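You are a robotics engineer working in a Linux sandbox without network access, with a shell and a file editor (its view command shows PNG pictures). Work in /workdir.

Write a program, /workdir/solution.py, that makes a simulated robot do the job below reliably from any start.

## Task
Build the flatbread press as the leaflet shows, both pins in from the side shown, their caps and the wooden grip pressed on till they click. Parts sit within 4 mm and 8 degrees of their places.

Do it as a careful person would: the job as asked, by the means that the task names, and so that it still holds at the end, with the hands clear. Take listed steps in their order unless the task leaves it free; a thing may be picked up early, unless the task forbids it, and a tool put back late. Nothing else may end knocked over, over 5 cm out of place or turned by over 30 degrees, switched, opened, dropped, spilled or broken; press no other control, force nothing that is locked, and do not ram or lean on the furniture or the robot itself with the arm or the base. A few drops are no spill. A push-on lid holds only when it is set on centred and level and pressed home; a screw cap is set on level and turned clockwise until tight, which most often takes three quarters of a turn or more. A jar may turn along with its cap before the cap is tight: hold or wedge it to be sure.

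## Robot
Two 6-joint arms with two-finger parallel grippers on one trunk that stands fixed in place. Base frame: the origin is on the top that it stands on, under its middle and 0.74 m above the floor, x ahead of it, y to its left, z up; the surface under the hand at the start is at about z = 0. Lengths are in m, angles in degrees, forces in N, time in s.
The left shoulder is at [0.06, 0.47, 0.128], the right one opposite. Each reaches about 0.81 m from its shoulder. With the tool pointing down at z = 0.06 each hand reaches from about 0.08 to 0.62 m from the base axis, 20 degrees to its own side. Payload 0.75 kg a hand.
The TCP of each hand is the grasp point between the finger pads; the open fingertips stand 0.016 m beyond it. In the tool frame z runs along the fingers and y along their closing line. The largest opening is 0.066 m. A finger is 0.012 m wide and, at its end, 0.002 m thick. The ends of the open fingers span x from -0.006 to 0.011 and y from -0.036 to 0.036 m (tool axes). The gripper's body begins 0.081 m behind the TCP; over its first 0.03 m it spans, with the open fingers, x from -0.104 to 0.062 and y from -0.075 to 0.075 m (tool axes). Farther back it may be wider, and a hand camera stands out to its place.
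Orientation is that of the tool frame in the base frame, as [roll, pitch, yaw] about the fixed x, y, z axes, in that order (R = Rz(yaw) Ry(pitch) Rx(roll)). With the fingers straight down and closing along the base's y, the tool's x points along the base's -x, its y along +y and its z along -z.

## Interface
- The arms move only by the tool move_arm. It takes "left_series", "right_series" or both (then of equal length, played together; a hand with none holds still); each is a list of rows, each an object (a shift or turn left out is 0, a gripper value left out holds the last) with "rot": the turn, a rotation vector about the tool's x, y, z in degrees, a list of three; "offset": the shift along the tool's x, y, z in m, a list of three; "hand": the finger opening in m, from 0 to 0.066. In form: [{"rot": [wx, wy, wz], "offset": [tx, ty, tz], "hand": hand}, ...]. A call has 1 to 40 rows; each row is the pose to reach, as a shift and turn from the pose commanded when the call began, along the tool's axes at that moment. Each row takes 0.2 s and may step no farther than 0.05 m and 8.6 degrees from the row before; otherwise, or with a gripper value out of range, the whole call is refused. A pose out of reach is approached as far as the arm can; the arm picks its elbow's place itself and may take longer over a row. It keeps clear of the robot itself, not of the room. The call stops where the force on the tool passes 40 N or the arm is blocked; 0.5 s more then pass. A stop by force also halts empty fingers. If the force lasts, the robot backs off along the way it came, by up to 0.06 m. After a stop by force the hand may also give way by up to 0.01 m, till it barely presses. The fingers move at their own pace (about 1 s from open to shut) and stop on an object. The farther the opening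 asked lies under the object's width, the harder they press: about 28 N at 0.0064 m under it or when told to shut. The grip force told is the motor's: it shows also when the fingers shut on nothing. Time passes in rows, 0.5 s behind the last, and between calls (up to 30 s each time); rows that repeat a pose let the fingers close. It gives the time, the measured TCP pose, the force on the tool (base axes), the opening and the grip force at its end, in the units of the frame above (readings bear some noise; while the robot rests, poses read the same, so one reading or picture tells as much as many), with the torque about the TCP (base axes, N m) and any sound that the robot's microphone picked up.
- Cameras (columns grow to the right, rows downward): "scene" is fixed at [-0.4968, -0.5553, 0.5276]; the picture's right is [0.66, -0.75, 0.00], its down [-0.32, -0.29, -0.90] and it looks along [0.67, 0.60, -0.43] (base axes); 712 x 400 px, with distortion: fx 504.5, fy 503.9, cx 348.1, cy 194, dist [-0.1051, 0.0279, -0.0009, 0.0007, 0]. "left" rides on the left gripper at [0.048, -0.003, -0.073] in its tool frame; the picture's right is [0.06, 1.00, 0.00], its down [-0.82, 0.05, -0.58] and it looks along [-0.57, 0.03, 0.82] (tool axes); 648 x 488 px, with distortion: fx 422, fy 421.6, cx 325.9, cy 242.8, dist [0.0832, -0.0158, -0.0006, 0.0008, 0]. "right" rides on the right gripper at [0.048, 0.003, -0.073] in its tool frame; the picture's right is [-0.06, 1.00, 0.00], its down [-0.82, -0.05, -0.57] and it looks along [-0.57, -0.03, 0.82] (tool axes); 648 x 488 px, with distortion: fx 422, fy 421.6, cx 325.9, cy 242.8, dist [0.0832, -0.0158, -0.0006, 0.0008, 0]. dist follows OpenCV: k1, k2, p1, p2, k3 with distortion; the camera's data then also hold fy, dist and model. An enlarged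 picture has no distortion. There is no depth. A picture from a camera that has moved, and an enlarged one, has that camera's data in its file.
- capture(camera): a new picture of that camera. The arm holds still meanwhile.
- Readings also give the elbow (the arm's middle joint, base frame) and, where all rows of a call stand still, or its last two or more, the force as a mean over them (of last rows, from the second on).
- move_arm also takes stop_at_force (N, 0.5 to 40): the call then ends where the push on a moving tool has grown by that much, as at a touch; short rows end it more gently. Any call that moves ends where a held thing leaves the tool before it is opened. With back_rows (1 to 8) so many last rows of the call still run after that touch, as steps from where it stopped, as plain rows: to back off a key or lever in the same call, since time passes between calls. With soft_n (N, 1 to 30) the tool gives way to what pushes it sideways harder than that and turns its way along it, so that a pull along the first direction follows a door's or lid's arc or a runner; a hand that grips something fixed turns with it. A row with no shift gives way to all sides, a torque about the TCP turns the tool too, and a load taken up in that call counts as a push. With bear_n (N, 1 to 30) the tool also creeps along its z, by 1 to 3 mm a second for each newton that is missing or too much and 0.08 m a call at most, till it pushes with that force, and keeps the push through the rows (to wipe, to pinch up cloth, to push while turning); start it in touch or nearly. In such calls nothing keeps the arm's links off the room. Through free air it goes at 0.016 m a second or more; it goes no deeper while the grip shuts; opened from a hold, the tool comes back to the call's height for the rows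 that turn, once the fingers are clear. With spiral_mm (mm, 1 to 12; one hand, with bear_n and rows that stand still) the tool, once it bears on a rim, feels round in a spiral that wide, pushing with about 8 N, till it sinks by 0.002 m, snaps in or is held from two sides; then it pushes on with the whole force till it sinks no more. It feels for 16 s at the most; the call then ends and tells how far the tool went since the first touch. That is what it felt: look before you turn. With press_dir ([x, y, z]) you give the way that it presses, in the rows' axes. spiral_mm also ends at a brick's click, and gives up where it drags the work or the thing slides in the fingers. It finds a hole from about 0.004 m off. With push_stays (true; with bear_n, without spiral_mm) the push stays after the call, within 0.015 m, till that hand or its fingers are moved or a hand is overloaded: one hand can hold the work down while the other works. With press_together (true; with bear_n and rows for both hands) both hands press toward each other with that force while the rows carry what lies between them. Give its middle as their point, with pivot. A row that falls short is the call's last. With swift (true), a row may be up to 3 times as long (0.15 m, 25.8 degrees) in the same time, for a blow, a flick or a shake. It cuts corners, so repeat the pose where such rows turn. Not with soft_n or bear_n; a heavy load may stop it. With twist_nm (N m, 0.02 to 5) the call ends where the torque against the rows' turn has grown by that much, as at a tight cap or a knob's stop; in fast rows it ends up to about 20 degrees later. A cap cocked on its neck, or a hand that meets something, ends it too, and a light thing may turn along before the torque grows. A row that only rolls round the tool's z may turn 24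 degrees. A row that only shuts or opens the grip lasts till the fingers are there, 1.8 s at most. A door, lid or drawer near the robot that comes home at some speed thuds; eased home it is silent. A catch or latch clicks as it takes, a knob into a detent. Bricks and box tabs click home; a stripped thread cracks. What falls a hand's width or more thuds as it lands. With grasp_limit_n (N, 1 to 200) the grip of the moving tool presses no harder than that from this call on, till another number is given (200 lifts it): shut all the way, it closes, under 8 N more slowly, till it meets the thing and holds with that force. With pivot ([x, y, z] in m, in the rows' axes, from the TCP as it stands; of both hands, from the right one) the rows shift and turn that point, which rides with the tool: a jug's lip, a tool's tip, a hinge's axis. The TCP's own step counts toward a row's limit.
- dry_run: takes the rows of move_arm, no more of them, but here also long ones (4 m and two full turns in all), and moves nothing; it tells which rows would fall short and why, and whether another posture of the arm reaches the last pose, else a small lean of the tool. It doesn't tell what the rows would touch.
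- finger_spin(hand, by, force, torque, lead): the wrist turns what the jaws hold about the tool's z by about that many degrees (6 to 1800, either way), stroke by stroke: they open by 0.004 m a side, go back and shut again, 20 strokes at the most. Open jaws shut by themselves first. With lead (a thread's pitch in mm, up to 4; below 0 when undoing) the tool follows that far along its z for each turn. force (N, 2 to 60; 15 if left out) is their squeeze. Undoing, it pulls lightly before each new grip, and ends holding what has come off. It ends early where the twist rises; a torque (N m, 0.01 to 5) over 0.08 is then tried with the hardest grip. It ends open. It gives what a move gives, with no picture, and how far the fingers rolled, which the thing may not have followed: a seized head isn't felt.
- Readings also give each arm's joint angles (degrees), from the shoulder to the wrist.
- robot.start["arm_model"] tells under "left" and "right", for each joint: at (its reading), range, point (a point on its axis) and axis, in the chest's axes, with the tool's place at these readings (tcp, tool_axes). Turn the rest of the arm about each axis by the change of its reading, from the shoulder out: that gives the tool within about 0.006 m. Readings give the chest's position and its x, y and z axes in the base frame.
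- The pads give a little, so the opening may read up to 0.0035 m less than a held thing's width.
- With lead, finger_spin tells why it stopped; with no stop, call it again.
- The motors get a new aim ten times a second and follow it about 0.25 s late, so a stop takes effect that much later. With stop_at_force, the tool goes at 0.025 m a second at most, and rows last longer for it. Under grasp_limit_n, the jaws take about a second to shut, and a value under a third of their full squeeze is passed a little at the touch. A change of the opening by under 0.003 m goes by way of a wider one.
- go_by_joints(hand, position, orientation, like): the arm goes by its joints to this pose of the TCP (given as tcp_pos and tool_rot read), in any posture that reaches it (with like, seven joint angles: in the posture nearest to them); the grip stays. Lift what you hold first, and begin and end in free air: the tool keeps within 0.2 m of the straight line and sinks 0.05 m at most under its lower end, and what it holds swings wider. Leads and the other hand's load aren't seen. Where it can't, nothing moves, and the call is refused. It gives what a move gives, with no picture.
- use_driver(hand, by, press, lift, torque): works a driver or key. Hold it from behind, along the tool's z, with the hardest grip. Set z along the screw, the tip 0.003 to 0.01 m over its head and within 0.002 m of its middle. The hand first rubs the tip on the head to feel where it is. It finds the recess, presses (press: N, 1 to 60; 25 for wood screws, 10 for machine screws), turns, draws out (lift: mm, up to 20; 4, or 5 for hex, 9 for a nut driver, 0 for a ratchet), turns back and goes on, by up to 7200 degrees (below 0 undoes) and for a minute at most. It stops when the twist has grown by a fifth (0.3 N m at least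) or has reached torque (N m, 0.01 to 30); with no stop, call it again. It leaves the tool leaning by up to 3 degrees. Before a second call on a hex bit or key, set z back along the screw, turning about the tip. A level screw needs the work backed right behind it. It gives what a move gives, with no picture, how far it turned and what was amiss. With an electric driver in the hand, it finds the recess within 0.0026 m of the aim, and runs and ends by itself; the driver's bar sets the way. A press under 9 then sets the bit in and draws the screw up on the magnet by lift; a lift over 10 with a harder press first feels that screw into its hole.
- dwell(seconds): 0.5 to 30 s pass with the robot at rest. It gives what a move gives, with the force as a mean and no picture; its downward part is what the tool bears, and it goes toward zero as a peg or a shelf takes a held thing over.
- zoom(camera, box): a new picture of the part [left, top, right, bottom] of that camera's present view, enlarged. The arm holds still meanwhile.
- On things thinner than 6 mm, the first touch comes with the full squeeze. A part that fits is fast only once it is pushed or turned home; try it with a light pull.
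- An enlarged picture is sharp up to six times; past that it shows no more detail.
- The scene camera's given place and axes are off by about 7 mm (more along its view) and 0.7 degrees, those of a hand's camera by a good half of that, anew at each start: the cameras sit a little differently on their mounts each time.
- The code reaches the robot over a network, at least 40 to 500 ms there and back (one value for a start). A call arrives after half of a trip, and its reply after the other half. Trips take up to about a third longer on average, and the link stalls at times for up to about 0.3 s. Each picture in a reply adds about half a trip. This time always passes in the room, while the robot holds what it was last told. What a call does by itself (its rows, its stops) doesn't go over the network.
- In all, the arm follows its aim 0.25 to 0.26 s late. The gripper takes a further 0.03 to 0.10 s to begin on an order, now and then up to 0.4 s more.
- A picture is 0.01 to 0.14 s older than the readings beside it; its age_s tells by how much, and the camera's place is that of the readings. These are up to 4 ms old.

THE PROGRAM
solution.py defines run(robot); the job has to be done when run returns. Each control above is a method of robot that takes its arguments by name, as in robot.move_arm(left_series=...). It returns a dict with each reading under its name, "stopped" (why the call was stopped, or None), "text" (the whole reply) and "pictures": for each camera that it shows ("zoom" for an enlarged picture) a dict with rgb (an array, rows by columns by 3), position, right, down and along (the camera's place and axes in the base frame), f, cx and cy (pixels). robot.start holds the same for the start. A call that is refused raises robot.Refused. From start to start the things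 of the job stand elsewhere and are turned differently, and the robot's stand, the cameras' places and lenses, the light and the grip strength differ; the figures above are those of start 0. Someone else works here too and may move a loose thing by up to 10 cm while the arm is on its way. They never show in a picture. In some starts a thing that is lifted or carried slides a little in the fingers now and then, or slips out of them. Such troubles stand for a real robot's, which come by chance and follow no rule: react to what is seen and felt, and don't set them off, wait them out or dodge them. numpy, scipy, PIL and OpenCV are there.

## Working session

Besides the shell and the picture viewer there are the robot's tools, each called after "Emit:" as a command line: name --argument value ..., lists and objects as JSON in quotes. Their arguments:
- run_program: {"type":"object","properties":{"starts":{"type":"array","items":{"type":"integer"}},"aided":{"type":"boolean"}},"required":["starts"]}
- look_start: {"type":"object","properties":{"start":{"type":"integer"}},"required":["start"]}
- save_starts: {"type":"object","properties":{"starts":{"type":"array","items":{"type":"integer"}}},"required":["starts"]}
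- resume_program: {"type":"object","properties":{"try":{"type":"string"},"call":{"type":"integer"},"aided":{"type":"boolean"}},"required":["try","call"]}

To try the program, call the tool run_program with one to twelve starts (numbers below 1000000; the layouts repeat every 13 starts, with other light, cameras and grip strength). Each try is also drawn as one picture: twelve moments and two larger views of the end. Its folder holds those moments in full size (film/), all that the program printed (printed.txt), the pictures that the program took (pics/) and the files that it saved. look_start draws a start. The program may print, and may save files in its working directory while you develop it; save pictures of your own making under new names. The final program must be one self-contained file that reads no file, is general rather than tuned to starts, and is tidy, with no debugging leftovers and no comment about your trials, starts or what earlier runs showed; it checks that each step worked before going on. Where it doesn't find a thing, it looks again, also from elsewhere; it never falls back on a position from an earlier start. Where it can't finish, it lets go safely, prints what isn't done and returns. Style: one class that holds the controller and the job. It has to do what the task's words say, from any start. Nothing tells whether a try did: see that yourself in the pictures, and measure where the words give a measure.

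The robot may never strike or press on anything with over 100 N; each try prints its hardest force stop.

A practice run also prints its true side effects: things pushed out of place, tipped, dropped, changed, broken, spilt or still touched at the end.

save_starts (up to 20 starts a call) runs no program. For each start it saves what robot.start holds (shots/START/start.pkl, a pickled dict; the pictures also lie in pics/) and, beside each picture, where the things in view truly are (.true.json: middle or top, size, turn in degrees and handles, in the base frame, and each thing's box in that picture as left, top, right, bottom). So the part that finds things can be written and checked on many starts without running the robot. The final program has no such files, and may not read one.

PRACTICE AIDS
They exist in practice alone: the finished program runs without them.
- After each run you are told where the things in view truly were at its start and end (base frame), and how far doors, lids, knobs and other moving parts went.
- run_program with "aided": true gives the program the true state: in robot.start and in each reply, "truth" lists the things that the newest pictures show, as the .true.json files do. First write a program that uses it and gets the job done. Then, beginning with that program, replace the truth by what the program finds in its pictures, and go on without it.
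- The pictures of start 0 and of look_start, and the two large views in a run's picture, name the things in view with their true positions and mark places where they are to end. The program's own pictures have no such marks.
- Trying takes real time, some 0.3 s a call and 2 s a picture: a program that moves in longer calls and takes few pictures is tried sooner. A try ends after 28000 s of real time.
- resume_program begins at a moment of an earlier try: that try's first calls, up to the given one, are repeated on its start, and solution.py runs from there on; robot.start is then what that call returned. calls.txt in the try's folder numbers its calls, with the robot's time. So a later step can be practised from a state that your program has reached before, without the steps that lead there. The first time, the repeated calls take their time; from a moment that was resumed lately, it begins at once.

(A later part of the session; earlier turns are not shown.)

```bash
cd /workdir; cat src/e_move.py
```

```text
class PressBuilder:
    """Moves the two arms, keeps track of the parts, and takes the leaflet's steps in their order."""

    def __init__(self, robot):
        self.robot, self.random = robot, np.random.default_rng(0)
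        self.arms = []
        for hand in ("left", "right"):
            chain = make_chain(robot.start, hand)
            mount = inv(chain.tool) @ camera_pose(robot.start["pictures"][hand])
            self.arms.append(Bag(hand=hand, chain=chain, joints=chain.at, aim=chain.at, offsets=np.zeros(6), fix=EYE,
                                 told_mounts=[mount], mount=mount, opening=OPEN, load=None, hold=None, bias=EYE, drag=None))
        self.stand = stand_shape([arm.chain for arm in self.arms])
        self.places = {"leaflet": shift(310)}    # till it is seen, the far side of the table is left to the leaflet
        self.floor = 0.07                        # and till the parts are seen, the hands stay over all of them
        self.views, self.table, self.mounted, self.heard = [], None, [], ""
        self.read(robot.start)

    # ------------------------------------------------------------ the arms

    def read(self, reply):
        for arm in self.arms:
            rough = np.array(reply[arm.hand + "_joint angles"])[arm.chain.used] * DEG
            arm.told = read_pose(reply, arm.hand)
            weights = 1 / spread(1, 1)
            J = weights[:, None] * jacobian(arm.chain, rough)
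            miss = weights * to_twist(inv(forward(arm.chain, rough)[0]) @ arm.told)
            arm.joints = rough + np.linalg.solve(J.T @ J + np.eye(6) / DEG ** 2, J.T @ miss)
            arm.width, arm.force = reply[arm.hand + "_grip_width"] / MM, np.array(reply[arm.hand + "_contact_force"])
        self.time = reply["t"]
        self.heard += reply["text"].lower()
        return reply

    def other(self, arm):
        return self.arms[arm is self.arms[0]]

    def tool(self, arm, joints=None):
        """Where the hand truly is at these joint readings."""
        return forward(arm.chain, (arm.joints if joints is None else joints) + arm.offsets)[0] @ arm.fix

    def solve(self, arm, goals, near=None):
        """Joint readings for true poses of the hand, and the degrees of freedom left there (below 0: out of reach)."""
        goals = np.asarray(goals) @ inv(arm.fix)
        joints, found = solve_joints(arm.chain, goals, first_guess(arm.chain, goals) if near is None else near + arm.offsets)
        return joints - arm.offsets, np.where(found, freedom(arm.chain, joints - arm.offsets), -99)

    def limbs(self, arm, joints, opening):
        """The shapes of an arm with their poses; the fingers and their load come first."""
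        tool, links = forward(arm.chain, joints + arm.offsets)
        tool = tool @ arm.fix
        load = [(kind(arm.load).form, tool @ arm.hold)] if arm.load else []
        return [(finger_shape(round(opening)), tool)] + load + [(GRIPPER, tool)] + [(bone, links[k]) for k, bone in arm.chain.bones]

    def clearance(self, arm, joints, opening=None, slack=0, touch=(), skip=(), partner=None):
        """Free millimetres round the arm in each posture; fingers and load get some slack, and may touch some things."""
        limbs = self.limbs(arm, np.atleast_2d(joints), arm.width if opening is None else opening)
        points = np.concatenate([apply(T, form.skin) for form, T in limbs], 1)
        tips = np.arange(points.shape[1]) < sum(len(form.skin) for form, _ in limbs[:2 if arm.load else 1])
        other = self.other(arm)
        things = [("robot", *limb) for limb in [(self.stand, EYE)] + (self.limbs(other, other.joints, other.width) if partner is None else partner)]
        things += [(name, kind(name).form, T) for name, T in self.places.items() if name not in (arm.load, *skip)]
        flat = points.reshape(-1, 3)
        gaps = [("table", flat[:, 2] - self.floor)] + [(name, gap(form, T, flat)) for name, form, T in things]
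        return np.min([free.reshape(points.shape[:2]) / MM + tips * (99 if name in touch else slack) for name, free in gaps], (0, 2))

    def send(self, aims, pace=30, rest=0, **options):
        """Leads the motors' aims along paths of joint angles, given as (arm, path); pace is in mm for each row."""
        tracks = []
        for arm, path in aims:
            path = np.vstack([arm.aim, path])
            poses = forward(arm.chain, path)[0]
            distance, angle = apart(poses[:-1], poses[1:])
            tracks.append((arm, path, np.r_[0, np.cumsum(np.maximum(distance / pace, angle / min(7, pace)) + 1e-9)]))
        count = int(max(marks[-1] for _, _, marks in tracks)) + 1
        shares = np.minimum(np.arange(1, count + rest + 1) / count, 1)
        for chunk in np.array_split(shares, len(shares) // 41 + 1):
            series = {}
            for arm, path, marks in tracks:
                steps = np.array([np.interp(chunk * marks[-1], marks, column) for column in path.T]).T
                twists = to_twist(inv(forward(arm.chain, arm.aim)[0]) @ forward(arm.chain, steps)[0])
                series[arm.hand + "_series"] = [{"offset": v[:3].tolist(), "rot": (v[3:] / DEG).tolist(),
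                                                 "hand": float(arm.opening * MM)} for v in twists]
                arm.aim = steps[-1]
            reply = self.read(self.robot.move_arm(**series, **options))
            if reply["stopped"]:
                for arm, _ in aims:
                    arm.aim = arm.joints
                return False
        return True

    def follow(self, arm, path, pace=30, **options):
        """Takes the joints along a path, with the aim led ahead by the joints' play."""
        lead, aims = arm.aim - arm.joints, []
        for before, joints in zip(np.vstack([arm.joints, path]), path):
            lead = np.clip(lead + (joints - before) * PLAY / (0.08 * DEG), -PLAY, PLAY)
            aims.append(joints + lead)
        done, arm.drag = self.send([(arm, np.array(aims))], pace, **options), None
        arm.aim = arm.joints + np.clip(arm.aim - arm.joints, -PLAY, PLAY)
        return done

    def trace(self, arm, poses, joints):
        """The joint path through a row of poses, or None where it leaves the arm's reach."""
        path = []
        for T in poses:
            joints, free = self.solve(arm, T, joints)
            if free < -6:
                return None
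            path.append(joints)

    def glide(self, arm, goal, pace=15, **options):
        """Moves the hand straight to a pose."""
        start = self.tool(arm)
        twist = to_twist(inv(start) @ goal)
        count = int(max(apart(start, goal)) / 8) + 1
        path = self.trace(arm, [start @ from_twist(twist * k / count) for k in range(1, count + 1)], arm.joints)
        if path is None:
            raise RuntimeError(f"the {arm.hand} hand can't reach where it has to go")
        return self.follow(arm, path, pace, **options)

    def inch(self, arm, point, goal):
        """One fine step that brings a point of the hand toward a place.

        Each joint's lead and play are kept as a cloud of guesses, which every step's outcome narrows.
        """
        if arm.drag is None:
            play = PLAY * np.exp(self.random.normal(0.12, 0.25, (500, 6)))
            lead = play * np.clip((arm.aim - arm.joints) / PLAY + self.random.normal(0, 0.4, play.shape), -1, 1)
            arm.drag = Bag(play=play, offset=lead - arm.aim + arm.joints, joints=arm.joints, time=self.time)
        drag, aimed = arm.drag, forward(arm.chain, arm.aim)[0]
        lead, here = drag.offset + arm.aim - arm.joints, apply(self.tool(arm), point)
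        per_shift = inv(jacobian(arm.chain, arm.aim))[:, :3] @ aimed[:3, :3].T * MM
        per_turn = (apply(self.tool(arm, arm.joints + 1e-4 * np.eye(6)), [point])[:, 0] - here) / 1e-4 / MM
        step = (goal - here) / MM
        for scatter in (6, 2.5, 1, 0.4):
            steps = step + np.vstack([np.zeros(3), self.random.normal(0, scatter, (300, 3))])
            turns = yielded(lead[:60] + (steps @ per_shift.T)[:, None], drag.play[:60], 1.2)
            misses = turns.mean(1) @ per_turn - (goal - here) / MM
            step = steps[np.argmin((misses ** 2).sum(1) + 0.4 * turns.var(1) @ (per_turn ** 2).sum(1) + 3e-4 * (steps ** 2).sum(1))]
        before, aim = arm.joints, solve_joints(arm.chain, shift(*step) @ aimed, arm.aim)[0]
        done = self.send([(arm, aim[None])])
        surprise = (arm.joints - before - yielded(drag.offset + aim - before, drag.play, 1.2)) / (np.array([3, 3, 7, 5, 7, 5]) * 0.01 * DEG)
        for j, weights in enumerate((1 + surprise.T ** 2 / 6) ** -3.5):
            kept = self.random.choice(len(weights), len(weights), p=weights / weights.sum())
            drag.offset[:, j], drag.play[:, j] = drag.offset[kept, j], drag.play[kept, j]
        drag.offset += self.random.normal(0, 0.025 * DEG, lead.shape)
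        drag.play *= np.exp(self.random.normal(0, 0.03, lead.shape))
        return done

    def settle(self, arm, goal, within=1.0, point=np.zeros(3), tries=10):
        """Moves straight to a pose, and corrects till a point of the hand is within so many mm of its place."""
        for attempt in range(tries):
            distance, angle = apart(self.tool(arm) @ pose(point), goal @ pose(point))
            if attempt < 2 and (distance > 6 or angle > 1.0):
                done = self.glide(arm, goal, rest=1)
            elif distance > within:
                done = self.inch(arm, point, apply(goal, point))
            else:
                return True
            if not done:
                break
        return False

    def rise(self, arm, height, pace=20):
        return self.glide(arm, shift(z=height) @ self.tool(arm), pace)

    def set_fingers(self, arm, opening, **options):
        arm.opening = min(opening, OPEN)
        self.send([(arm, arm.aim[None])], **options)

    def routes(self, arm, goal):
        """Ways to a posture as rows of corners, from the plainest to ever wider detours."""
        def raised(joints, height):
            lifted, free = self.solve(arm, shift(z=height) @ self.tool(arm, joints), joints)
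            return lifted if free > 0 else joints
        yield [goal]
        for first, last in ((50, 0), (0, 50), (50, 50), (110, 50), (50, 110), (120, 120)):
            yield [raised(arm.joints, first), raised(goal, last), goal]
        for width in np.linspace(5, 35, 60):
            first, last = raised(arm.joints, self.random.uniform(0, 120)), raised(goal, self.random.uniform(0, 120))
            middle = (first + last) / 2 + (self.random.normal(size=6) * (1, 0.6, 0.6, 0.3, 0.5, 2) - (0, 0.5, 0, 0, 0, 0)) * width * DEG
            if freedom(arm.chain, middle) > 0:
                yield [first, middle, last, goal]

    def travel(self, arm, goal, opening=None):
        """Takes the arm to a posture by a way that keeps clear of all that is known."""
        if opening is not None and opening < arm.opening:
            self.set_fingers(arm, opening)
        for _ in range(3):
            need = min(22, self.clearance(arm, [arm.joints, goal]).min()) - 3
            best = (-np.inf, None)
            for corners in self.routes(arm, goal):
                free = self.clearance(arm, between(np.array([arm.joints, *corners]), 2.5)).min()
                best = max(best, (free, corners), key=lambda option: option[0])
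                if free >= need:
                    break
            if best[0] < min(need, 6):
                break
            corners = [b for a, b in zip([arm.joints] + best[1], best[1]) if np.abs(b - a).max() > 1e-4]
            if all(self.follow(arm, between(np.array([arm.joints, corner]))[1:], 22 if arm.load else 35, rest=1) for corner in corners):
                if opening is not None and opening > arm.opening:
                    self.set_fingers(arm, opening)
                return
            self.check_load(arm)
            self.rise(arm, 20)
        raise RuntimeError(f"the {arm.hand} arm finds no clear way")

    def check_load(self, arm):
        pass

    def choose(self, arm, goals, costs, need=20, test=None, **how):
        """Of many poses of the hand, the index and posture of a cheap one that is in reach and clear; or None."""
        joints, free = self.solve(arm, goals)
        costs = costs + np.maximum(0, 20 - free) / 10 + np.abs(joints - arm.joints).max(1) / (400 * DEG)
        order = [k for k in np.argsort(costs) if free[k] > 4]
        for first in range(0, len(order), 12):
            batch = order[first:first + 12]
            for k, free_mm in zip(batch, self.clearance(arm, joints[batch], **how)):
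                if free_mm >= need and (test is None or test(k, joints[k])):
                    return k, joints[k]
        return None

    def park(self, arm):
        """Raises the hand and takes it to its own side."""
        x, y, _ = arm.chain.points[0]
        spots = list(product((0.22, 0.16), (0.1, 0, -0.1), (0.2, 0.26)))
        goals = [pose((x + ahead, y - np.sign(y) * inward, z)) @ pointing(-60 * np.sign(y)) for ahead, inward, z in spots]
        found = self.choose(arm, goals, np.arange(len(goals)) * 0.3, need=30)
        if found:
            self.travel(arm, found[1])

    # ------------------------------------------------------------ looking

    def shoot(self, arm, target=None, span=None):
        """A view from the hand's camera; with a target, enlarged to a span in mm around it."""
        picture = None
        if target is not None:
            lens = make_view(self.robot.start["pictures"][arm.hand], arm.hand, arm.mount)
            point = apply(inv(self.tool(arm) @ arm.mount), target)
            size = np.array(lens.size)
            half = size / size[1] * max(lens.focal[0] * span * MM / 2 / max(point[2], 0.03), size[1] / 8)
            if half[1] < 0.42 * size[1]:
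                centre = np.clip(project(lens, point), half, size - half)
                box = np.r_[centre - half, centre + half].round().astype(int).tolist()
                picture = self.robot.zoom(camera=arm.hand, box=box)["pictures"]["zoom"]
        if picture is None:
            picture = self.robot.capture(camera=arm.hand)["pictures"][arm.hand]
        camera = camera_pose(picture)
        if len(arm.told_mounts) < 12:
            arm.told_mounts.append(inv(arm.told) @ camera)
        arm.joints = solve_joints(arm.chain, camera @ inv(from_twist(to_twist(np.array(arm.told_mounts)).mean(0))), arm.joints)[0]
        return make_view(picture, arm.hand, arm.mount, arm=arm, joints=arm.joints, width=arm.width, told=camera)

    def face(self, arm, target, distance, wish=None, test=None):
        """Brings the hand's camera to look at a point, from about a wished (heading, tilt)."""
        stances = np.array(list(product(range(-180, 180, 15), (-25, -10, 5, 20, 35), (1, 1.25))))
        ray = apply(arm.mount, [(0, -0.18 * far * distance, far * distance) for far in stances[:, 2]])
        goals = np.array([pose(target) @ pointing(heading, tilt) @ pose(-point) for (heading, tilt, _), point in zip(stances, ray)])
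        heading, tilt = wish or (stances[:, 0], -10)
        costs = np.abs(wrap(stances[:, 0] - heading)) / 30 + np.abs(stances[:, 1] - tilt) / 20 + 4 * stances[:, 2]
        found = self.choose(arm, goals, costs, need=25, test=test, opening=None if arm.load else OPEN)
        if found:
            self.travel(arm, found[1], None if arm.load else OPEN)
        return bool(found)
```

```bash
cd /workdir; cat src/d_vision.py src/f_look.py
```

```text
# ---------------------------------------------------------------- pictures

TABLE_GRID = np.mgrid[-40:70, -50:50, 0:1].reshape(3, 110, 100).transpose(1, 2, 0) * 0.01


def camera_pose(picture):
    u, _, vt = np.linalg.svd(np.c_[picture["right"], picture["down"], picture["along"]])
    return pose(picture["position"], u @ vt)


def make_view(picture, rig, mount, **more):
    """A picture with its lens, and its camera's place on the rig (a hand or the room) that carries it."""
    image = cv2.GaussianBlur(picture["rgb"].astype(np.float32), (0, 0), 0.8)
    return Bag(rig=rig, mount=mount, image=image, size=image.shape[1::-1],
               focal=np.array([picture["f"], picture.get("fy", picture["f"])]),
               centre=np.array([picture["cx"], picture["cy"]]), dist=np.array(picture.get("dist", np.zeros(5)), float), **more)


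def tones(rgb):
    """Lightness, redness and blueness on a scale on which shadows count for little."""
    return np.log(rgb + 20) @ np.array([[25, 130, 0], [25, -130, -130], [25, 0, 130]], np.float32)


def project(view, points):
    """Pixels of points given in the camera's frame."""
    flat = np.clip(points[..., :2] / np.maximum(points[..., 2:], 1e-3), -1.3, 1.3)
    x, y = flat[..., 0], flat[..., 1]
    k1, k2, p1, p2, k3 = view.dist
    r2 = x * x + y * y
    gain = 1 + r2 * (k1 + r2 * (k2 + r2 * k3))
    bent = np.stack([x * gain + 2 * p1 * x * y + p2 * (r2 + 2 * x * x),
                     y * gain + 2 * p2 * x * y + p1 * (r2 + 2 * y * y)], -1)
    return bent * view.focal + view.centre


def onto_level(view, camera, pixels, height):
    """Where the rays through the pixels meet a level plane, and how far that is from the camera."""
    flat = cv2.undistortPoints(((np.reshape(pixels, (-1, 2)) - view.centre) / view.focal)[:, None], np.eye(3), view.dist)[:, 0]
    rays = np.c_[flat, np.ones(len(flat))] @ camera[:3, :3].T
    depth = (camera[2, 3] - height) / np.maximum(-rays[:, 2], 0.05)
    return camera[:3, 3] + rays * depth[:, None], depth


def inside(view, pixels, margin=3):
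    return ((pixels > margin) & (pixels < np.array(view.size) - 1 - margin)).all(-1)


def sample(image, pixels):
    pixels = np.asarray(pixels, np.float32)
    return cv2.remap(image, pixels[..., 0], pixels[..., 1], cv2.INTER_LINEAR, borderMode=cv2.BORDER_REPLICATE)


def outline(form, view, placed, others=(), most=260):
    """The shape's edge points that the camera sees; poses are in the camera's frame."""
    eye = inv(placed)[:3, 3]
    ray = unit(eye - form.core)
    face1, face2 = (form.n1 * ray).sum(1), (form.n2 * ray).sum(1)
    border = face1 * face2 <= 0
    index = np.flatnonzero((border | (form.sharp & (np.minimum(face1, face2) > 0.12))) & (form.trust > 0))
    shown = inside(view, project(view, apply(placed, form.core[index])))
    share = form.trust[index] @ shown / max(form.trust[index].sum(), 1)
    index = index[shown]
    index = index[(np.arange(len(index)) * 0.618034) % 1 < 1.5 * most / max(len(index), 1)]
    middle = unit(form.n1[index] + form.n2[index])
    side = unit(np.cross(form.tangent[index], ray[index]))
    side *= np.where((side * middle).sum(1) < 0, -1, 1)[:, None]
    points = form.core[index] + form.rounding[index, None] * np.where(border[index, None], side, middle)
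    seen = ~hidden(form, eye, points + 0.2 * MM * middle, 0.1 * MM, form.owner[index])
    facing = form.trust[index] @ seen
    for other, where, margin in others:
        seen &= ~hidden(other, inv(where)[:3, 3], apply(inv(where) @ placed, points), margin)
    index, points, side = index[seen], points[seen], side[seen]
    pixels = project(view, apply(placed, points))
    normal = unit(project(view, apply(placed, points + 1e-4 * form.tangent[index])) - pixels)[:, ::-1] * (1, -1)
    return Bag(points=points, pixels=pixels, normal=normal, trust=form.trust[index] * np.where(border[index], 1.0, 0.4),
               share=share * form.trust[index].sum() / max(facing, 1))


def find_edges(view, edge, reach):
    """The three best steps of colour across each edge point: their offsets in pixels and their strengths."""
    offsets = np.arange(-reach - 3, reach + 4)
    along = edge.normal[:, ::-1] * (1, -1)
    across = edge.pixels[:, None] + offsets[:, None] * edge.normal[:, None]
    profile = sum(sample(view.image, across + k * along[:, None]) for k in (-3, -1.5, 0, 1.5, 3)) / 5
    shade = tones(profile)
    step = norm(shade[:, 2:] - shade[:, :-2], axis=2) * inside(view, across[:, 1:-1], 0)
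    here = step[:, 2:-2]
    strength = np.where((here >= step[:, 1:-3]) & (here > step[:, 3:-1]), here, 0)
    best = np.argsort(-strength, axis=1)[:, :3]
    strength = np.take_along_axis(strength, best, 1)
    worth = np.clip((strength - 2.5) / 9, 0, 1) * (strength / np.maximum(strength[:, :1], 1e-6)) ** 0.75
    window = best[..., None] + np.arange(5)
    rise = ((profile[:, 2:] - profile[:, :-2]) ** 2).sum(2)[np.arange(len(across))[:, None, None], window] ** 1.5 + 1e-6
    return (rise * offsets[1 + window]).sum(2) / rise.sum(2), worth


def fit_poses(poses, views, ties, reaches):
    """Moves the named poses till the edges of each view's bodies lie on those in its picture.

    A view's bodies are (pose name, shape, margin); one with a margin only hides others.
    ties: (name, parent name or None, expected pose in the parent, spread).
    reaches: how far to look for an edge in each round, in mm.
    Gives the poses, each body's share of matched edge points, and the covariance.
    """
    poses, column = dict(poses), {name: 6 * k for k, name in enumerate(poses)}
    for reach_mm in reaches:
        groups = []
        for view in views:
            camera = inv(poses[view.rig] @ view.mount)
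            for body in view.bodies:
                name, form, margin = body
                if margin is not None:
                    continue
                others = [(b[1], camera @ poses[b[0]], b[2] or 0.3 * MM) for b in view.bodies if b is not body]
                edge = outline(form, view, camera @ poses[name], others)
                if len(edge.points) > 5:
                    scale = view.focal[0] * MM / np.median(apply(camera @ poses[name], edge.points)[:, 2])
                    reach = int(np.clip(reach_mm * scale, 3, 70))
                    groups.append((view, name, edge, scale, reach, *find_edges(view, edge, reach)))
        for narrow in (0.6, 0.4, 0.25, 0.17):
            H, g = np.zeros((6 * len(poses),) * 2), np.zeros(6 * len(poses))
            matched = {name: np.zeros(2) for name in poses}
            for view, name, edge, scale, reach, offsets, worth in groups:
                placed = inv(poses[view.rig] @ view.mount) @ poses[name]
                points = apply(placed, edge.points)
                miss = offsets - ((project(view, points) - edge.pixels) * edge.normal).sum(1)[:, None]
                noise = np.hypot(0.4, 0.12 * scale)
                weight = worth / (1 + (miss / max(narrow * reach, 1.5 * noise)) ** 2) ** 2
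                pick = np.arange(len(miss)), weight.argmax(1)
                matched[name] += edge.trust @ ((worth[pick] > 0.15) & (np.abs(miss[pick]) < 3 * noise)), edge.trust.sum()
                weight = weight[pick] * edge.trust * min(1, 60 / len(miss)) / noise ** 2
                pull = np.c_[edge.normal, -(edge.normal * points[:, :2]).sum(1) / points[:, 2]] * view.focal[0] / points[:, 2:]
                J = np.zeros((len(miss), len(g)))
                for key, frame, sign in ((name, placed, 1), (view.rig, inv(view.mount), -1)):
                    local = pull @ frame[:3, :3]
                    J[:, column[key]:column[key] + 6] += sign * np.c_[local, np.cross(apply(inv(frame), points), local)]
                H += J.T @ (J * weight[:, None])
                g += J.T @ (weight * miss[pick])
            for name, parent, expected, sigma in ties:
                relative = inv(poses[parent]) @ poses[name] if parent else poses[name]
                J = np.zeros((6, len(g)))
                J[:, column[name]:column[name] + 6] = np.eye(6)
                if parent:
                    J[:, column[parent]:column[parent] + 6] = -adjoint(inv(relative))
                error = inv(expected) @ relative
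                J[:3] = error[:3, :3] @ J[:3]
                H += J.T @ (J / sigma[:, None] ** 2)
                g -= J.T @ (to_twist(error) / sigma ** 2)
            step = np.linalg.solve(H, g)
            poses = {name: T @ from_twist(step[column[name]:column[name] + 6]) for name, T in poses.items()}
    covariance = inv(H)
    return Bag(poses=poses, match={name: hits / max(total, 8) for name, (hits, total) in matched.items()},
               covariance={name: covariance[k:k + 6, k:k + 6] for name, k in column.items()})


def edge_maps(view, shrink):
    """For eight directions, how clearly an edge runs near each pixel of the shrunk picture."""
    small = tones(cv2.resize(view.image, None, fx=1 / shrink, fy=1 / shrink, interpolation=cv2.INTER_AREA))
    gx, gy = (cv2.Sobel(small, cv2.CV_32F, *order, scale=0.25) for order in ((1, 0), (0, 1)))
    maps = []
    for angle in np.arange(8) * np.pi / 8:
        across = norm(gx * np.cos(angle) + gy * np.sin(angle), axis=2)
        along = norm(gy * np.cos(angle) - gx * np.sin(angle), axis=2)
        clear = np.sqrt(np.clip((across - 1.5 * along - 3) / 50, 0, 1)).astype(np.float32)
        maps.append(cv2.GaussianBlur(cv2.dilate(clear, np.ones((3, 3))), (0, 0), 1.0))
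    return np.array(maps)


def direction_bins(normal):
    return np.round(np.arctan2(normal[..., 1], normal[..., 0]) * 8 / np.pi).astype(int) % 8


def best_slide(maps, shrink, edge, radius):
    """The shift in pixels, up to the radius, that lays an outline best on the picture's edges, and its score."""
    r = int(radius / shrink) + 1
    padded = np.pad(maps, ((0, 0), (r, r + 1), (r, r + 1)))
    total = np.zeros((2 * r + 1, 2 * r + 1), np.float32)
    for k, (u, v), trust in zip(direction_bins(edge.normal), (edge.pixels / shrink).astype(int), edge.trust):
        total += trust * padded[k, v:v + 2 * r + 1, u:u + 2 * r + 1]
    v, u = np.unravel_index(total.argmax(), total.shape)
    return np.array([u - r, v - r]) * shrink, total.max() / max(edge.trust.sum(), 8)


def free_pixels(view):
    """The picture's pixels that the hand's own fingers leave free."""
    rows, columns = np.mgrid[2:view.size[1]:4, 2:view.size[0]:4]
    rays = np.c_[(np.c_[columns.ravel(), rows.ravel()] - view.centre) / view.focal, np.ones(rows.size)]
    covered = hidden(finger_shape(round(view.width)), view.mount[:3, 3], apply(view.mount, rays), 2 * MM)
    return cv2.resize(covered.reshape(rows.shape).astype(np.uint8), view.size) == 0


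def against_table(view):
    """The picture's tones less those of the table, which is the yellowest wide surface in it."""
    shade = tones(view.image)
    free = shade[free_pixels(view)][::7]
    return shade - np.median(free[np.abs(free[:, 2] - np.percentile(free[:, 2], 25)) < 3], 0)


def patches(view, camera, part):
    """Where on the table the patches lie that have a part's colour and about its size, largest first."""
    shade = against_table(view)
    mask = ((shade > part.colour[0]) & (shade < part.colour[1])).all(2) & free_pixels(view)
    _, _, stats, centres = cv2.connectedComponentsWithStats(cv2.morphologyEx(mask.astype(np.uint8), cv2.MORPH_OPEN, np.ones((4, 4))))
    if len(stats) == 1:
        return []
    spots, depth = onto_level(view, camera, centres[1:], (part.level + part.middle[2]) * MM)
    area = stats[1:, cv2.CC_STAT_AREA] * (depth / view.focal[0] / MM) ** 2
    return [spots[k] for k in np.argsort(-area) if part.area[0] < area[k] < part.area[1] and depth[k] < 0.55][:5]


def shows_bore(view, seen, half):
    """Whether the end of a cap or grip that faces the camera has a dark hole; None if no end faces it well."""
    eye = (inv(seen) @ view.mount)[:3, 3]
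    if abs(eye[0]) - half * MM < 0.25 * norm(eye):
        return None
    angles = np.arange(16) * np.pi / 8
    rings = [[(np.sign(eye[0]) * half, r * np.cos(a), r * np.sin(a)) for a in angles] for r in (2, 7.5)]
    inner, outer = np.median(tones(sample(view.image, project(view, apply(inv(view.mount) @ seen, np.array(rings) * MM))))[..., 0], 1)
    return outer - inner


def leaflet_place(bare):
    """The leaflet's pose: where its footprint best fills a bay in the map of bare table."""
    cells, best = np.mgrid[-25:26, -25:26, 0:1].reshape(3, 51, 51).transpose(1, 2, 0) * 10, (-np.inf, None)
    for yaw in range(0, 360, 2):
        back, aside, _ = apply(turn("z", -yaw), cells).transpose(2, 0, 1)
        outside = np.maximum(np.abs(back - 70) - 70, np.abs(aside) - 210)
        border = (outside > 3) & (outside < 25) & (back < 120)
        kernel = np.where(outside < -3, -4, border * np.where(np.abs(aside) > 210, 2, 1))
        score = cv2.filter2D(bare, -1, kernel.astype(np.float32), borderType=cv2.BORDER_CONSTANT)
        if score.max() > best[0]:
            best = score.max(), on_table(*TABLE_GRID.reshape(-1, 3)[score.argmax(), :2], yaw)
    return best[1]


def bare_table(view, camera):
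    """Which cells of the table's grid a view shows to be bare."""
    shade = against_table(view)
    plain = (np.abs(shade[..., 1:]) < (12, 7)).all(2) & (shade[..., 0] > -45) & free_pixels(view)
    points = apply(inv(camera), TABLE_GRID)
    pixels = project(view, points)
    shown = inside(view, pixels) & (points[..., 2] > 0.05) & (norm(points, axis=2) < 0.6)
    return sample(cv2.erode(plain.astype(np.float32), np.ones((5, 5))), pixels) * shown

    def camera(self, view):
        return self.tool(view.arm, view.joints) @ view.mount

    def screens(self, view):
        """What the hand that took a view hides of it."""
        return [(view.rig, finger_shape(round(view.width)), 1.5 * MM)]

    def hunt(self, view, name, place, turns, radius, loose=spread(1, 0.25), least=0.3):
        """Seeks a part near a place in a view, turned by any of the given angles and shifted by up to a radius in mm.

        Gives the share of its outline that is in sight and that matches, and its pose as seen from the hand.
        """
        part, tool, best = kind(name), self.tool(view.arm, view.joints), None
        middle, pivot = np.array(part.middle) * MM, shift(*part.middle)
        scale = view.focal[0] * MM / max(apply(inv(tool @ view.mount) @ place, middle)[2], 0.05)
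        grain = max(1 / scale, np.clip(part.size / 80, 0.7, 2.5))
        maps, view.bodies = edge_maps(view, grain * scale), [(name, part.form, None)] + self.screens(view)
        fingers = [(finger_shape(round(view.width)), inv(view.mount), 1.5 * MM)]
        ties = [(view.rig, None, tool, loose)]
        for reach in (radius, 4 * grain):
            camera, scored = tool @ view.mount, []
            for angle in turns:
                guess = place @ pivot @ turn("z", angle) @ inv(pivot)
                edge = outline(part.form, view, inv(camera) @ guess, fingers, 100)
                if edge.share > least:
                    slide, score = best_slide(maps, grain * scale, edge, reach * scale)
                    centre = apply(guess, middle)
                    moved = onto_level(view, camera, project(view, apply(inv(camera), centre)) + slide, centre[2])[0][0]
                    scored.append((score * edge.share ** 0.3, pose(moved - centre) @ guess))
            starts = []
            for angle in (0, 160, 9, 9):
                starts += [guess for _, guess in sorted(scored, key=lambda entry: -entry[0])
                           if all(apart(guess, other)[1] > angle for other in starts)][:1]
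            for guess in starts:
                fit = fit_poses({view.rig: camera @ inv(view.mount), name: guess}, [view], ties + [(name, None, guess, LYING)],
                                np.array([4, 2.5, 1.5, 0.8]) * grain)
                seen = inv(fit.poses[view.rig]) @ fit.poses[name]
                share = outline(part.form, view, inv(view.mount) @ seen, fingers).share
                if best is None or fit.match[name] * share ** 0.2 > best.match * best.share ** 0.2:
                    best = Bag(match=fit.match[name], share=share, seen=seen, place=self.tool(view.arm, view.joints) @ seen)
                    tool, place = fit.poses[view.rig], fit.poses[name]
            if best is None or best.match < 0.35:
                break
        return best

    def spot(self, view, name, loose=spread(1, 0.25)):
        """All the places at which a view shows a part of this kind, wherever they are."""
        part = kind(name)
        finds = [self.hunt(view, name, on_table(x, y, 0, part.level * MM) @ shift(-part.middle[0]),
                           range(0, 360, 4 if part.size > 100 else 10), 6 + part.size / 6, loose)
                 for x, y, _ in patches(view, self.camera(view), part)]
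        return sorted((find for find in finds if find and find.match > part.match and find.share > 0.55), key=lambda find: -find.match)

    def gauge_camera(self, arm, views):
        """Finds how the camera sits on the hand, from the fingers' outlines at several openings."""
        for view in views:
            view.bodies = [("fingers", fingertip_shape(view.width), None)]
        ties = [(arm.hand, None, EYE, spread(0.01, 0.01)), ("fingers", None, EYE, spread(5, 0.25))]
        best = None
        for depth, aside, ahead in product((0, -6, 6), (0, -4, 4), (0, -3, 3)):
            fit = fit_poses({arm.hand: EYE, "fingers": shift(ahead - 0.7 * depth, aside, depth)}, views, ties, (8, 5, 3, 2, 1))
            best = fit if best is None or fit.match["fingers"] > best.match["fingers"] else best
            if best.match["fingers"] > 0.95:
                break
        if best.match["fingers"] > 0.88:
            arm.mount = inv(best.poses["fingers"]) @ arm.mount
        return best.match["fingers"] > 0.88

    def gauge_joints(self, sights):
        """Finds the errors of the joints' readings from sights (view, base as seen from the hand); gives the worst miss."""
        told = {arm.hand: from_twist(to_twist(np.array(arm.told_mounts)).mean(0)) for arm in self.arms}
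        for view, _ in sights:
            view.joints = solve_joints(view.arm.chain, view.told @ inv(told[view.rig]), view.joints)[0]

        def misses(x):
            for arm, mine in zip(self.arms, x[:24].reshape(2, 12)):
                arm.offsets, arm.fix = mine[:6], from_twist(mine[6:])
            self.places["base"] = base = on_table(x[24], x[25], x[26] / DEG)
            errors = [to_twist(inv(base) @ self.tool(view.arm, view.joints) @ seen) / spread(0.8, 0.3) for view, seen in sights]
            return np.r_[np.ravel(errors), x[:24] / np.tile(np.r_[np.ones(6) * 3 * DEG, spread(1.5, 0.6)], 2)]

        base = self.places["base"]
        x = least_squares(misses, np.r_[np.zeros(24), base[:2, 3], yaw_of(base) * DEG], loss="soft_l1", f_scale=2, x_scale=0.01).x
        return np.abs(misses(x)[:-24]).reshape(-1, 6).max(1)

    def look_for_base(self, arm, round_):
        """Gauges the hand's camera over the middle of the table, and finds the base from there."""
        side = np.sign(arm.chain.points[0, 1])
        gauged = False
        for x, y, heading in ((0.19, 0.04, -90), (0.2, -0.06, -60), (0.17, 0.14, -120), (0.26, 0.04, -30), (0.1, 0.1, -150)):
            if self.face(arm, (x, y * side, 0), 0.36, ((heading + 25 * round_) * side, -10)):
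                views = [self.shoot(arm)]
                if not gauged:
                    self.set_fingers(arm, 24, rest=3)
                    gauged = self.gauge_camera(arm, views + [self.shoot(arm)])
                    views[0].mount = arm.mount
                finds = self.spot(views[0], "base", spread(10, 4)) if gauged else []
                if finds and finds[0].match > 0.78:
                    self.places["base"] = finds[0].place
                    return views[0], finds[0].seen
        raise RuntimeError("the base is not found")

    def calibrate(self):
        """Looks at the base from many postures of both arms, to learn where the hands truly are."""
        for round_ in range(3):
            sights = []
            for arm in self.arms:
                side = np.sign(arm.chain.points[0, 1])
                sights.append(self.look_for_base(arm, round_))
                for heading, tilt, distance in ((-15, -10, 0.28), (-50, 5, 0.26), (-90, -25, 0.26), (-125, 20, 0.27),
                                                (-165, -10, 0.28), (-75, 20, 0.3), (-140, -10, 0.3), (-35, -10, 0.3)):
                    if sum(view.arm is arm for view, _ in sights) < 6 and self.face(
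                            arm, apply(self.places["base"], (0, 0, 0.03)), distance, (heading * side, tilt)):
                        view = self.shoot(arm)
                        self.views.append(view)
                        for find in self.spot(view, "base", spread(8, 3))[:1]:
                            if find.match > 0.78:
                                sights.append((view, find.seen))
                                self.places["base"] = find.place
                self.park(arm)
            misses = self.gauge_joints(sights)
            good = [sight for sight, miss in zip(sights, misses) if miss < 3.5]
            if all(sum(view.arm is arm for view, _ in good) >= 5 for arm in self.arms):
                self.gauge_joints(good)
                return
        raise RuntimeError("the views of the base don't agree")

    def note(self, name, finds):
        """Enters found parts under the names of their kind that have no place yet."""
        for find in finds:
            known = [T for other, T in self.places.items() if other.split()[-1] == name]
            wanted = [other for other in PARTS if other.split()[-1] == name and other not in self.places]
            centre = apply(find.place, np.array(kind(name).middle) * MM)
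            clear = all(gap(kind(other).form, self.places[other], centre[None] + (0, 0, 0.004))[0] > 0
                        for other in ("leaflet", "rest", "base") if other in self.places and other != name and (name, other) != ("pin", "rest"))
            if wanted and clear and self.on_top(centre) and all(norm(T[:2, 3] - find.place[:2, 3]) > 0.017 for T in known):
                self.places[wanted[0]] = find.place

    def on_top(self, points, margin=0.0):
        """Whether points lie over the table, by a margin."""
        return (np.atleast_2d(points)[:, :2] @ self.table[:, :2].T + self.table[:, 2]).max() < -margin

    def stations(self, arm):
        """Points of the table on an arm's side that a search looks at, each with a heading."""
        side = np.sign(arm.chain.points[0, 1])
        return [((x, y * side, 0), heading * side) for x, y, heading in (
            (0.27, 0.19, -20), (0.22, 0.34, -75), (0.04, 0.27, -100), (0.12, 0.16, -90),
            (0.16, 0.27, 20), (0.02, 0.14, -150), (0.33, 0.3, -120), (0.2, 0.02, -90), (0.08, 0.3, -30))]

    def survey(self):
        """Maps the table, the leaflet's stand and all the loose parts."""
        fresh = []
        for arm in self.arms:
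            for target, heading in self.stations(arm)[:4]:
                if self.face(arm, target, 0.33, (heading, -10)):
                    fresh.append(self.shoot(arm))
            self.park(arm)
        bare = np.max([bare_table(view, self.camera(view)) for view in self.views + fresh], 0).astype(np.float32)
        self.table = ConvexHull(TABLE_GRID[cv2.morphologyEx(bare, cv2.MORPH_OPEN, np.ones((5, 5))) > 0.5][:, :2]).equations
        self.places["leaflet"] = leaflet_place(bare)
        for name in ("plate", "lever", "pin", "cap", "grip"):
            finds = [find for view in fresh for find in self.spot(view, name)]
            self.note(name, sorted(finds, key=lambda find: -find.match * find.share))
            if name == "pin":
                self.search("low pin")
                self.search("high pin")
                first, second = self.places["low pin"], self.places["high pin"]
                self.places["rest"] = on_table(*(first + second)[:2, 3] / 2, yaw_of(first + second), 0.016)
        for name in PARTS:
            self.search(name)
        self.floor = 0.0

    def search(self, name, near=None):
        """Looks from place after place for a part whose place isn't known, first round where it was last."""
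        spots = [(arm, *station) for arm in self.arms for station in self.stations(arm)[::-1]]
        if near is not None:
            arm = min(self.arms, key=lambda arm: norm(arm.chain.points[0] - near) + bool(arm.load))
            spots.sort(key=lambda spot: (spot[0] is not arm, norm(near - spot[1])))
            spots = [(arm, near, heading) for heading in (-60 * np.sign(arm.chain.points[0, 1]), -130 * np.sign(arm.chain.points[0, 1]))] + spots
        for arm, target, heading in spots:
            if name in self.places:
                return
            if not arm.load and self.face(arm, target, 0.3, (heading, -10)):
                self.note(name.split()[-1], self.spot(self.shoot(arm), name))
        if name not in self.places:
            raise RuntimeError(f"the {name} is not found")

    def inspect(self, arm, name):
        """Takes a close, whole look at a loose part, and finds it anew if it has gone."""
        part = kind(name)
        for attempt in range(6):
            place = self.places[name]
            centre = apply(place, np.array(part.middle) * MM)
            lens = make_view(self.robot.start["pictures"][arm.hand], arm.hand, arm.mount)

            def whole(_, joints):
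                camera = inv(self.tool(arm, joints) @ arm.mount)
                screens = [(finger_shape(OPEN), inv(arm.mount), 4 * MM), (self.stand, camera, 0)]
                return outline(part.form, lens, camera @ place, screens, 80).share > (0.97 if attempt < 3 else 0.8)

            across = 90 if part.size > 100 else 0
            heading = min((yaw_of(place) + across + flip + 25 * (attempt % 3) * (-1) ** attempt for flip in (0, 180)),
                          key=lambda h: abs(wrap(h + 70 * np.sign(arm.chain.points[0, 1]))))
            if not self.face(arm, centre, 0.16 + part.size * 0.45 * MM, (heading, 5), whole):
                continue
            view = self.shoot(arm, centre, part.size + 55)
            find = self.hunt(view, name, place, range(0, 360, 4 if part.size > 100 else 10), 14 + part.size / 8)
            if find and find.match > part.match and find.share > 0.8:
                self.places[name] = find.place
                if name.split()[-1] not in ("cap", "grip"):
                    return
                half = np.max(part.form.skin[:, 0]) / MM
                bored = shows_bore(view, find.seen, half)
                if bored is not None:
                    if (bored > 4) != ((inv(find.seen) @ view.mount)[0, 3] > 0):
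                        self.places[name] = find.place @ turn("z", 180)
                    return
            else:
                del self.places[name]
                self.search(name, centre)
        raise RuntimeError(f"the {name} can't be made out")
```

```bash
cd /workdir; cat src/g_hold.py src/h_steps.py dev/load.py dev/offline.py dev/worlds.py dev/mont.py; ls runs old
```

```text
    def watch(self, arm, focus, span, helper=None):
        """Fits the press and what the hands hold to close pictures of a point of the base (mm).

        All places then hold for this arm as it reads; gives the share of each outline that matches.
        """
        eyes = [arm] + ([helper] if helper else [])
        base = self.places["base"]
        views = [self.shoot(eye, apply(inv(eye.bias) @ base, np.array(focus) * MM), span) for eye in eyes]
        poses = {name: self.places[name] for name in ["base"] + self.mounted}
        ties = [("base", None, on_table(*base[:2, 3], yaw_of(base)), spread((10, 10, 0.5), (0.3, 0.3, 4)))]
        ties += [(name, "base", SEATS[name], handling(name).play) for name in self.mounted]
        bodies = [(name, kind(name).form, None) for name in poses]
        for hand in self.arms:
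            poses[hand.hand] = hand.bias @ self.tool(hand)
            ties.append((hand.hand, None, self.tool(hand), spread(3, 0.5)))
            bodies.append((hand.hand, finger_shape(round(hand.width)), 1.5 * MM))
            if hand.load:
                poses[hand.load] = poses[hand.hand] @ hand.hold
                ties.append((hand.load, hand.hand, hand.hold, spread((2, 0.7, 2), (0.7, 3, 1.5))))
                bodies.append((hand.load, kind(hand.load).form, None))
        for view in views:
            view.bodies = bodies
        fit = self.fit_scene(poses, views, ties)
        frame = self.tool(arm) @ inv(fit.poses[arm.hand])
        for name in ["base"] + self.mounted:
            self.places[name] = frame @ fit.poses[name]
        for hand in self.arms:
            hand.bias = frame @ fit.poses[hand.hand] @ inv(self.tool(hand)) if hand in eyes else hand.bias
            if hand.load:
                hand.hold = inv(fit.poses[hand.hand]) @ fit.poses[hand.load]
        return fit.match

    def fit_scene(self, poses, views, ties):
        return fit_poses(poses, views, ties, (5, 3, 2, 1.2, 0.7))

    def held(self, arm):
        """The pose of a hand's load in the base's frame."""
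        return inv(self.places["base"]) @ arm.bias @ self.tool(arm) @ arm.hold

    def goal(self, arm, target):
        """The pose of the hand that puts its load at a pose in the base's frame."""
        return inv(arm.bias) @ self.places["base"] @ target @ inv(arm.hold)

    def steer(self, arm, target, within=0.5):
        nose = apply(arm.hold, np.array(handling(arm.load).nose) * MM)
        return self.settle(arm, self.goal(arm, target), within, nose)

    def take(self, arm, name, grasps, costs, test=None):
        """Closes the fingers on a part that stands or lies still; gives the grasp used, or None if that failed."""
        part, back = kind(name), shift(z=-40)
        opening = min(part.width + 18, OPEN)
        touch = ("table", name, "rest") if "pin" in name else ("table", name)

        def approachable(k, joints):
            hover, free = self.solve(arm, self.places[name] @ grasps[k] @ back, joints)
            return free > 2 and self.clearance(arm, hover, opening, 6, touch)[0] > 8 and (test is None or test(k, joints))

        for need, slack in ((16, 8), (9, 6)):
            found = self.choose(arm, self.places[name] @ grasps, costs, need, approachable, opening=opening, slack=slack, touch=touch)
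            if found:
                break
        else:
            raise RuntimeError(f"the {name} lies where it can't be taken")
        chosen = grasps[found[0]]
        self.travel(arm, self.solve(arm, self.places[name] @ chosen @ back, found[1])[0], OPEN)
        self.settle(arm, self.places[name] @ chosen @ back, 3)
        view = self.shoot(arm, apply(self.places[name] @ chosen, PAD[:3, 3]), min(part.size + 30, 130))
        find = self.hunt(view, name, self.places[name], (-6, -3, 0, 3, 6), 9, least=0.1)
        if not find or find.match < part.match:
            return None
        self.places[name] = find.place
        arm.opening = opening
        self.settle(arm, find.place @ chosen @ shift(z=-26), 1.5)
        self.settle(arm, find.place @ chosen, 0.8)
        hold = inv(self.tool(arm)) @ find.place
        self.set_fingers(arm, 0)
        if abs(arm.width - part.width + 1) > 3.5:
            self.set_fingers(arm, opening)
            self.glide(arm, self.tool(arm) @ back)
            return None
        arm.load, arm.hold = name, shift(y=-apply(hold, apply(chosen, PAD[:3, 3]))[1] / MM) @ hold
        return chosen

    def release(self, arm, margin=12):
        """Opens the fingers, and draws the hand back."""
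        name = arm.load
        self.places[name] = arm.bias @ self.tool(arm) @ arm.hold
        self.set_fingers(arm, arm.width + margin)
        arm.load = None
        self.glide(arm, self.tool(arm) @ shift(z=-40))

    def lean(self, arm, joints, push):
        """The aim that keeps the soft joints there while the pads push with a force (N, base axes)."""
        force = self.tool(arm, joints)[:3, :3].T @ push
        return joints + jacobian(arm.chain, joints).T @ np.r_[force, np.cross(PAD[:3, 3], force)] / STIFFNESS

    def haul(self, arm, end, turned, driven):
        """Turns or drives the base, which the hand holds by a fork."""
        start = self.tool(arm) @ arm.hold
        start = on_table(*start[:2, 3], yaw_of(start))
        poses = np.array([start @ stroke(end, turned * s, driven * s) @ inv(arm.hold) for s in np.linspace(0, 1, 13)])
        path = self.trace(arm, poses[1:], arm.joints)
        if path is not None:
            pushes = unit(np.diff(apply(poses, PAD[None, :3, 3])[:, 0], axis=0)) * (4 if turned else 14)
            self.send([(arm, np.array([self.lean(arm, joints, push) for joints, push in zip(path, pushes)]))], 6, rest=2)
            self.send([(arm, arm.joints[None])], 6, rest=1)

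    def pick(self, arm, name):
        """Takes a loose part in a way that suits its seat, and lifts it."""
        how = handling(name)
        grasps = np.array([grasp(how.pads, 180 * (name == "lever"), tilt) for tilt in how.tilts])
        for _ in range(5):
            self.inspect(arm, name)
            if self.take(arm, name, grasps, np.arange(len(grasps)) * 0.6) is not None:
                self.rise(arm, 45, 10)
                del self.places[name]
                return
        raise RuntimeError(f"the {name} can't be picked up")

    def carry(self, arm, target):
        joints, free = self.solve(arm, self.goal(arm, target))
        self.travel(arm, joints)
        self.steer(arm, target, 2)

    def guide(self, arm, target, within, span, helper=None, tries=6):
        """Looks and corrects till the load's nose is that near to where the target pose puts it."""
        nose = shift(*handling(arm.load).nose)
        for _ in range(tries):
            self.steer(arm, target, 0.6 * within)
            match = self.watch(arm, (target @ nose)[:3, 3] / MM, span, helper)
            error = inv(target @ nose) @ self.held(arm) @ nose
            print("   guide", self.robot.n, fmt(error), arm.force, {k: round(v, 2) for k, v in match.items() if v}, self.truth_of(arm, target, nose))
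            distance, angle = apart(EYE, error)
            if distance < within and angle < 1 + within:
                return True
        return False
import glob
exec(compile(''.join(open(f).read() for f in sorted(glob.glob('/workdir/src/*.py'))),'all','exec'))
exec(open('/workdir/dev/dbg.py').read())
class Rec:
    """Counts calls and keeps the last truth."""
    def __init__(s,robot,n=0):
        s.r=robot; s.start=robot.start; s.n=n; s.Refused=robot.Refused; s.truth=robot.start.get('truth'); s.last=robot.start; s.t=0; s.all_truth={}
    def __getattr__(s,name):
        def call(**kw):
            r=getattr(s.r,name)(**kw); s.n+=1
            if r.get('pictures'):
                s.truth=r.get('truth')
                for t in s.truth or []:
                    two=t['name'] in('hinge pin','pin cap')
                    s.all_truth[t['name'],tuple(np.round(np.array(t['centre'])*50)) if two else 0]=t
            if 't' in r: s.t=r['t']; s.last=r
            if r.get('stopped'): print('   #%d stopped: %s'%(s.n,r['stopped']))
            for l in r['text'].split('\n'):
                if any(w in l.lower() for w in('sound','heard','click','thud')): print('   #%d %s'%(s.n,l))
            return r
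        return call
class Dev(PressBuilder):
    """Saves overlays and checkpoints."""
    quiet=False
    def snap(s,im,tag):
        os.makedirs('ov',exist_ok=True); cv2.putText(im,'#%d %s'%(s.robot.n,tag),(5,18),0,0.55,(255,255,0),2); cv2.imwrite('ov/%04d_%s.jpg'%(s.robot.n,tag.split()[0]),im[...,::-1],[1,92])
    def hunt(s,view,name,*a,**k):
        f=super().hunt(view,name,*a,**k)
        if f and s.table is not None and s.floor==0: s.snap(draw(view,{view.rig:EYE,name:f.seen}),'%s %.2f %.2f'%(name.replace(' ','_'),f.match,f.share))
        return f
    def fit_scene(s,poses,views,ties):
        fit=super().fit_scene(poses,views,ties)
        s.snap(np.hstack([cv2.resize(draw(v,fit.poses),(648,488)) for v in views]),'watch '+' '.join('%s %.2f'%(n,m) for n,m in fit.match.items() if n not in('left','right')))
        return fit
    def true(s,name):
        c=[(apart(Q,s.places[name])[0],k,Q) for k,(n,Q) in enumerate(true_poses(s.robot.truth)) if n==name.split()[-1]]
        return min(c)[2] if c else EYE*np.nan
    def truth_of(s,arm,target,nose):
        ts=true_poses(s.robot.truth); B=[T for k,T in ts if k=='base']; want=s.tool(arm)@arm.hold
        P=sorted([T for k,T in ts if k==arm.load.split()[-1]],key=lambda T:apart(T,want)[0])
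        return 'true '+fmt(inv(B[0]@target@nose)@P[0]@nose) if B and P else ''
    def report(s,tag):
        out=[]
        for n,T in s.places.items():
            c=[(apart(Q,T),Q) for k,Q in s.truths() if k==n.split()[-1]]
            if c: d,Q=min(c,key=lambda x:x[0][0]); out.append('%s %.0f/%.0f'%(n,*d))
        print('#%d t=%.0f %s:'%(s.robot.n,s.robot.t,tag),', '.join(out))
    def truths(s): return true_poses(s.robot.all_truth.values())
    def save(s,tag):
        d={k:v for k,v in s.__dict__.items() if k not in('robot','views')}
        pickle.dump((s.robot.n,{k:v for k,v in s.robot.start.items()},d),open('ck_%s.pkl'%tag,'wb')); print('checkpoint',tag,'call',s.robot.n)
def resume(robot,path,cls=Dev):
    n,start,d=pickle.load(open('/workdir/runs/'+path,'rb')); r=Rec(robot,n); r.start=start
    b=cls.__new__(cls); b.__dict__.update(d); b.robot=r; b.views=[]
    for a in b.arms: a.__dict__.setdefault('bias',EYE); a.__dict__.setdefault('drag',None)
    b.time=0
    return b
exec(open('/workdir/dev/load.py').read())
class Fake:
    def __init__(s,st): s.start=st
def load(run):
    st,log,mounts=pickle.load(open(run+'/log.pkl','rb')); b=PressBuilder(Fake(st)); truth={}
    for a,m in zip(b.arms,mounts): a.told_mounts=m
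    for tag,v,t in log:
        v.image=v.image.astype(np.float32); v.arm=b.arms[v.rig=='right']; v.tag=tag
        for k,T in true_poses(t): truth[k,tuple((T[:2,3]*50).round())]=T
    return b,[v for _,v,_ in log],[(k[0],T) for k,T in truth.items()]
RUNS=['runs/008_start0']+sorted(glob.glob('runs/009_*'))
def calibrated(run):
    b,views,truth=load(run)
    for a,(m,o,f) in zip(b.arms,pickle.load(open(run+'/cal.pkl','rb'))): a.mount,a.offsets,a.fix=m,o,f
    for v in views:
        v.mount=v.arm.mount; v.joints=solve_joints(v.arm.chain,v.told@inv(from_twist(to_twist(np.array(v.arm.told_mounts)).mean(0))),v.joints)[0]
    return b,[v for v in views if v.tag!='narrow'],truth
exec(open('/workdir/dev/offline.py').read())
def make():
    out={}
    for run in RUNS:
        b,views,truth=calibrated(run); s=int(run.split('start')[1])%13
        bare=np.max([bare_table(v,b.camera(v)) for v in views],0).astype(np.float32)
        table=ConvexHull(TABLE_GRID[cv2.morphologyEx(bare,cv2.MORPH_OPEN,np.ones((5,5)))>0.5][:,:2]).equations
        places={'leaflet':leaflet_place(bare)}
        for k,T in true_poses(json.load(open(f'shots/{s}/pics/000_scene.true.json'))['things']):
            places[k if k not in('pin','cap') else ('low ' if 'low '+k not in places else 'high ')+k]=T
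        f,g=places['low pin'],places['high pin']; places['rest']=on_table(*(f+g)[:2,3]/2,yaw_of(f+g),0.016)
        out[s]=places,table; print(s,fmt(places['leaflet']),len(places))
    pickle.dump(out,open('dev/worlds.pkl','wb'))
def world(s,cls=PressBuilder):
    b=cls(Fake(pickle.load(open(f'/workdir/shots/{s}/start.pkl','rb')))); b.floor=0
    b.places,b.table=pickle.load(open('/workdir/dev/worlds.pkl','rb'))[s]; return b
def plan_view(b,things,label=''):
    im=np.full((420,560,3),255,np.uint8)
    px=lambda p:(np.c_[280-p[:,1]*480,290-p[:,0]*480]).astype(np.int32)
    g=TABLE_GRID.reshape(-1,3); on=(g[:,:2]@b.table[:,:2].T+b.table[:,2]).max(1)<0
    cv2.fillConvexPoly(im,cv2.convexHull(px(g[on])),(245,240,220))
    for form,T,col in [(kind(n).form,T,(0,0,0)) for n,T in b.places.items()]+[(b.stand,EYE,(0,0,0))]+things:
        for _,pc in form.solids: cv2.polylines(im,[cv2.convexHull(px(apply(T,pc.points)))],True,col,1)
    cv2.putText(im,label,(5,15),0,0.5,(0,0,0)); return im
if __name__=='__main__' and sys.argv[0].endswith('worlds.py'): make()
import sys
from PIL import Image, ImageDraw
def mont(fs,out,cols=2,w=648):
    ims=[Image.open(f).convert('RGB') for f in fs]
    ims=[i.resize((w,int(i.height*w/i.width)),Image.LANCZOS) if i.width!=w else i for i in ims]
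    h=max(i.height for i in ims); rows=(len(ims)+cols-1)//cols
    W=Image.new('RGB',(w*cols,h*rows))
    for k,(f,i) in enumerate(zip(fs,ims)):
        ImageDraw.Draw(i).text((4,4),f.split('/')[-1],fill=(255,0,255))
        W.paste(i,((k%cols)*w,(k//cols)*h))
    W.save(out)
if __name__=='__main__':
    mont(sys.argv[3:],'/tmp/m.png',int(sys.argv[1]),int(sys.argv[2]))
old:
p1_geom.py
p2_arm.py
p3_vision.py
p4_parts.py
par.py

runs:
003_start3
004_start3
005_start3
006_start16
006_start2
007_start16
007_start2
008_start0
009_start14
009_start15
009_start16
009_start17
009_start18
009_start19
009_start20
009_start21
009_start22
009_start23
009_start24
009_start25
010_start0
010_start1
010_start3
011_start3
012_start3
013_start3
014_start3
015_start3
016_start3
017_start3
018_start3
019_start3
020_start3
021_start14
021_start15
021_start3
022_start3
023_start3
```

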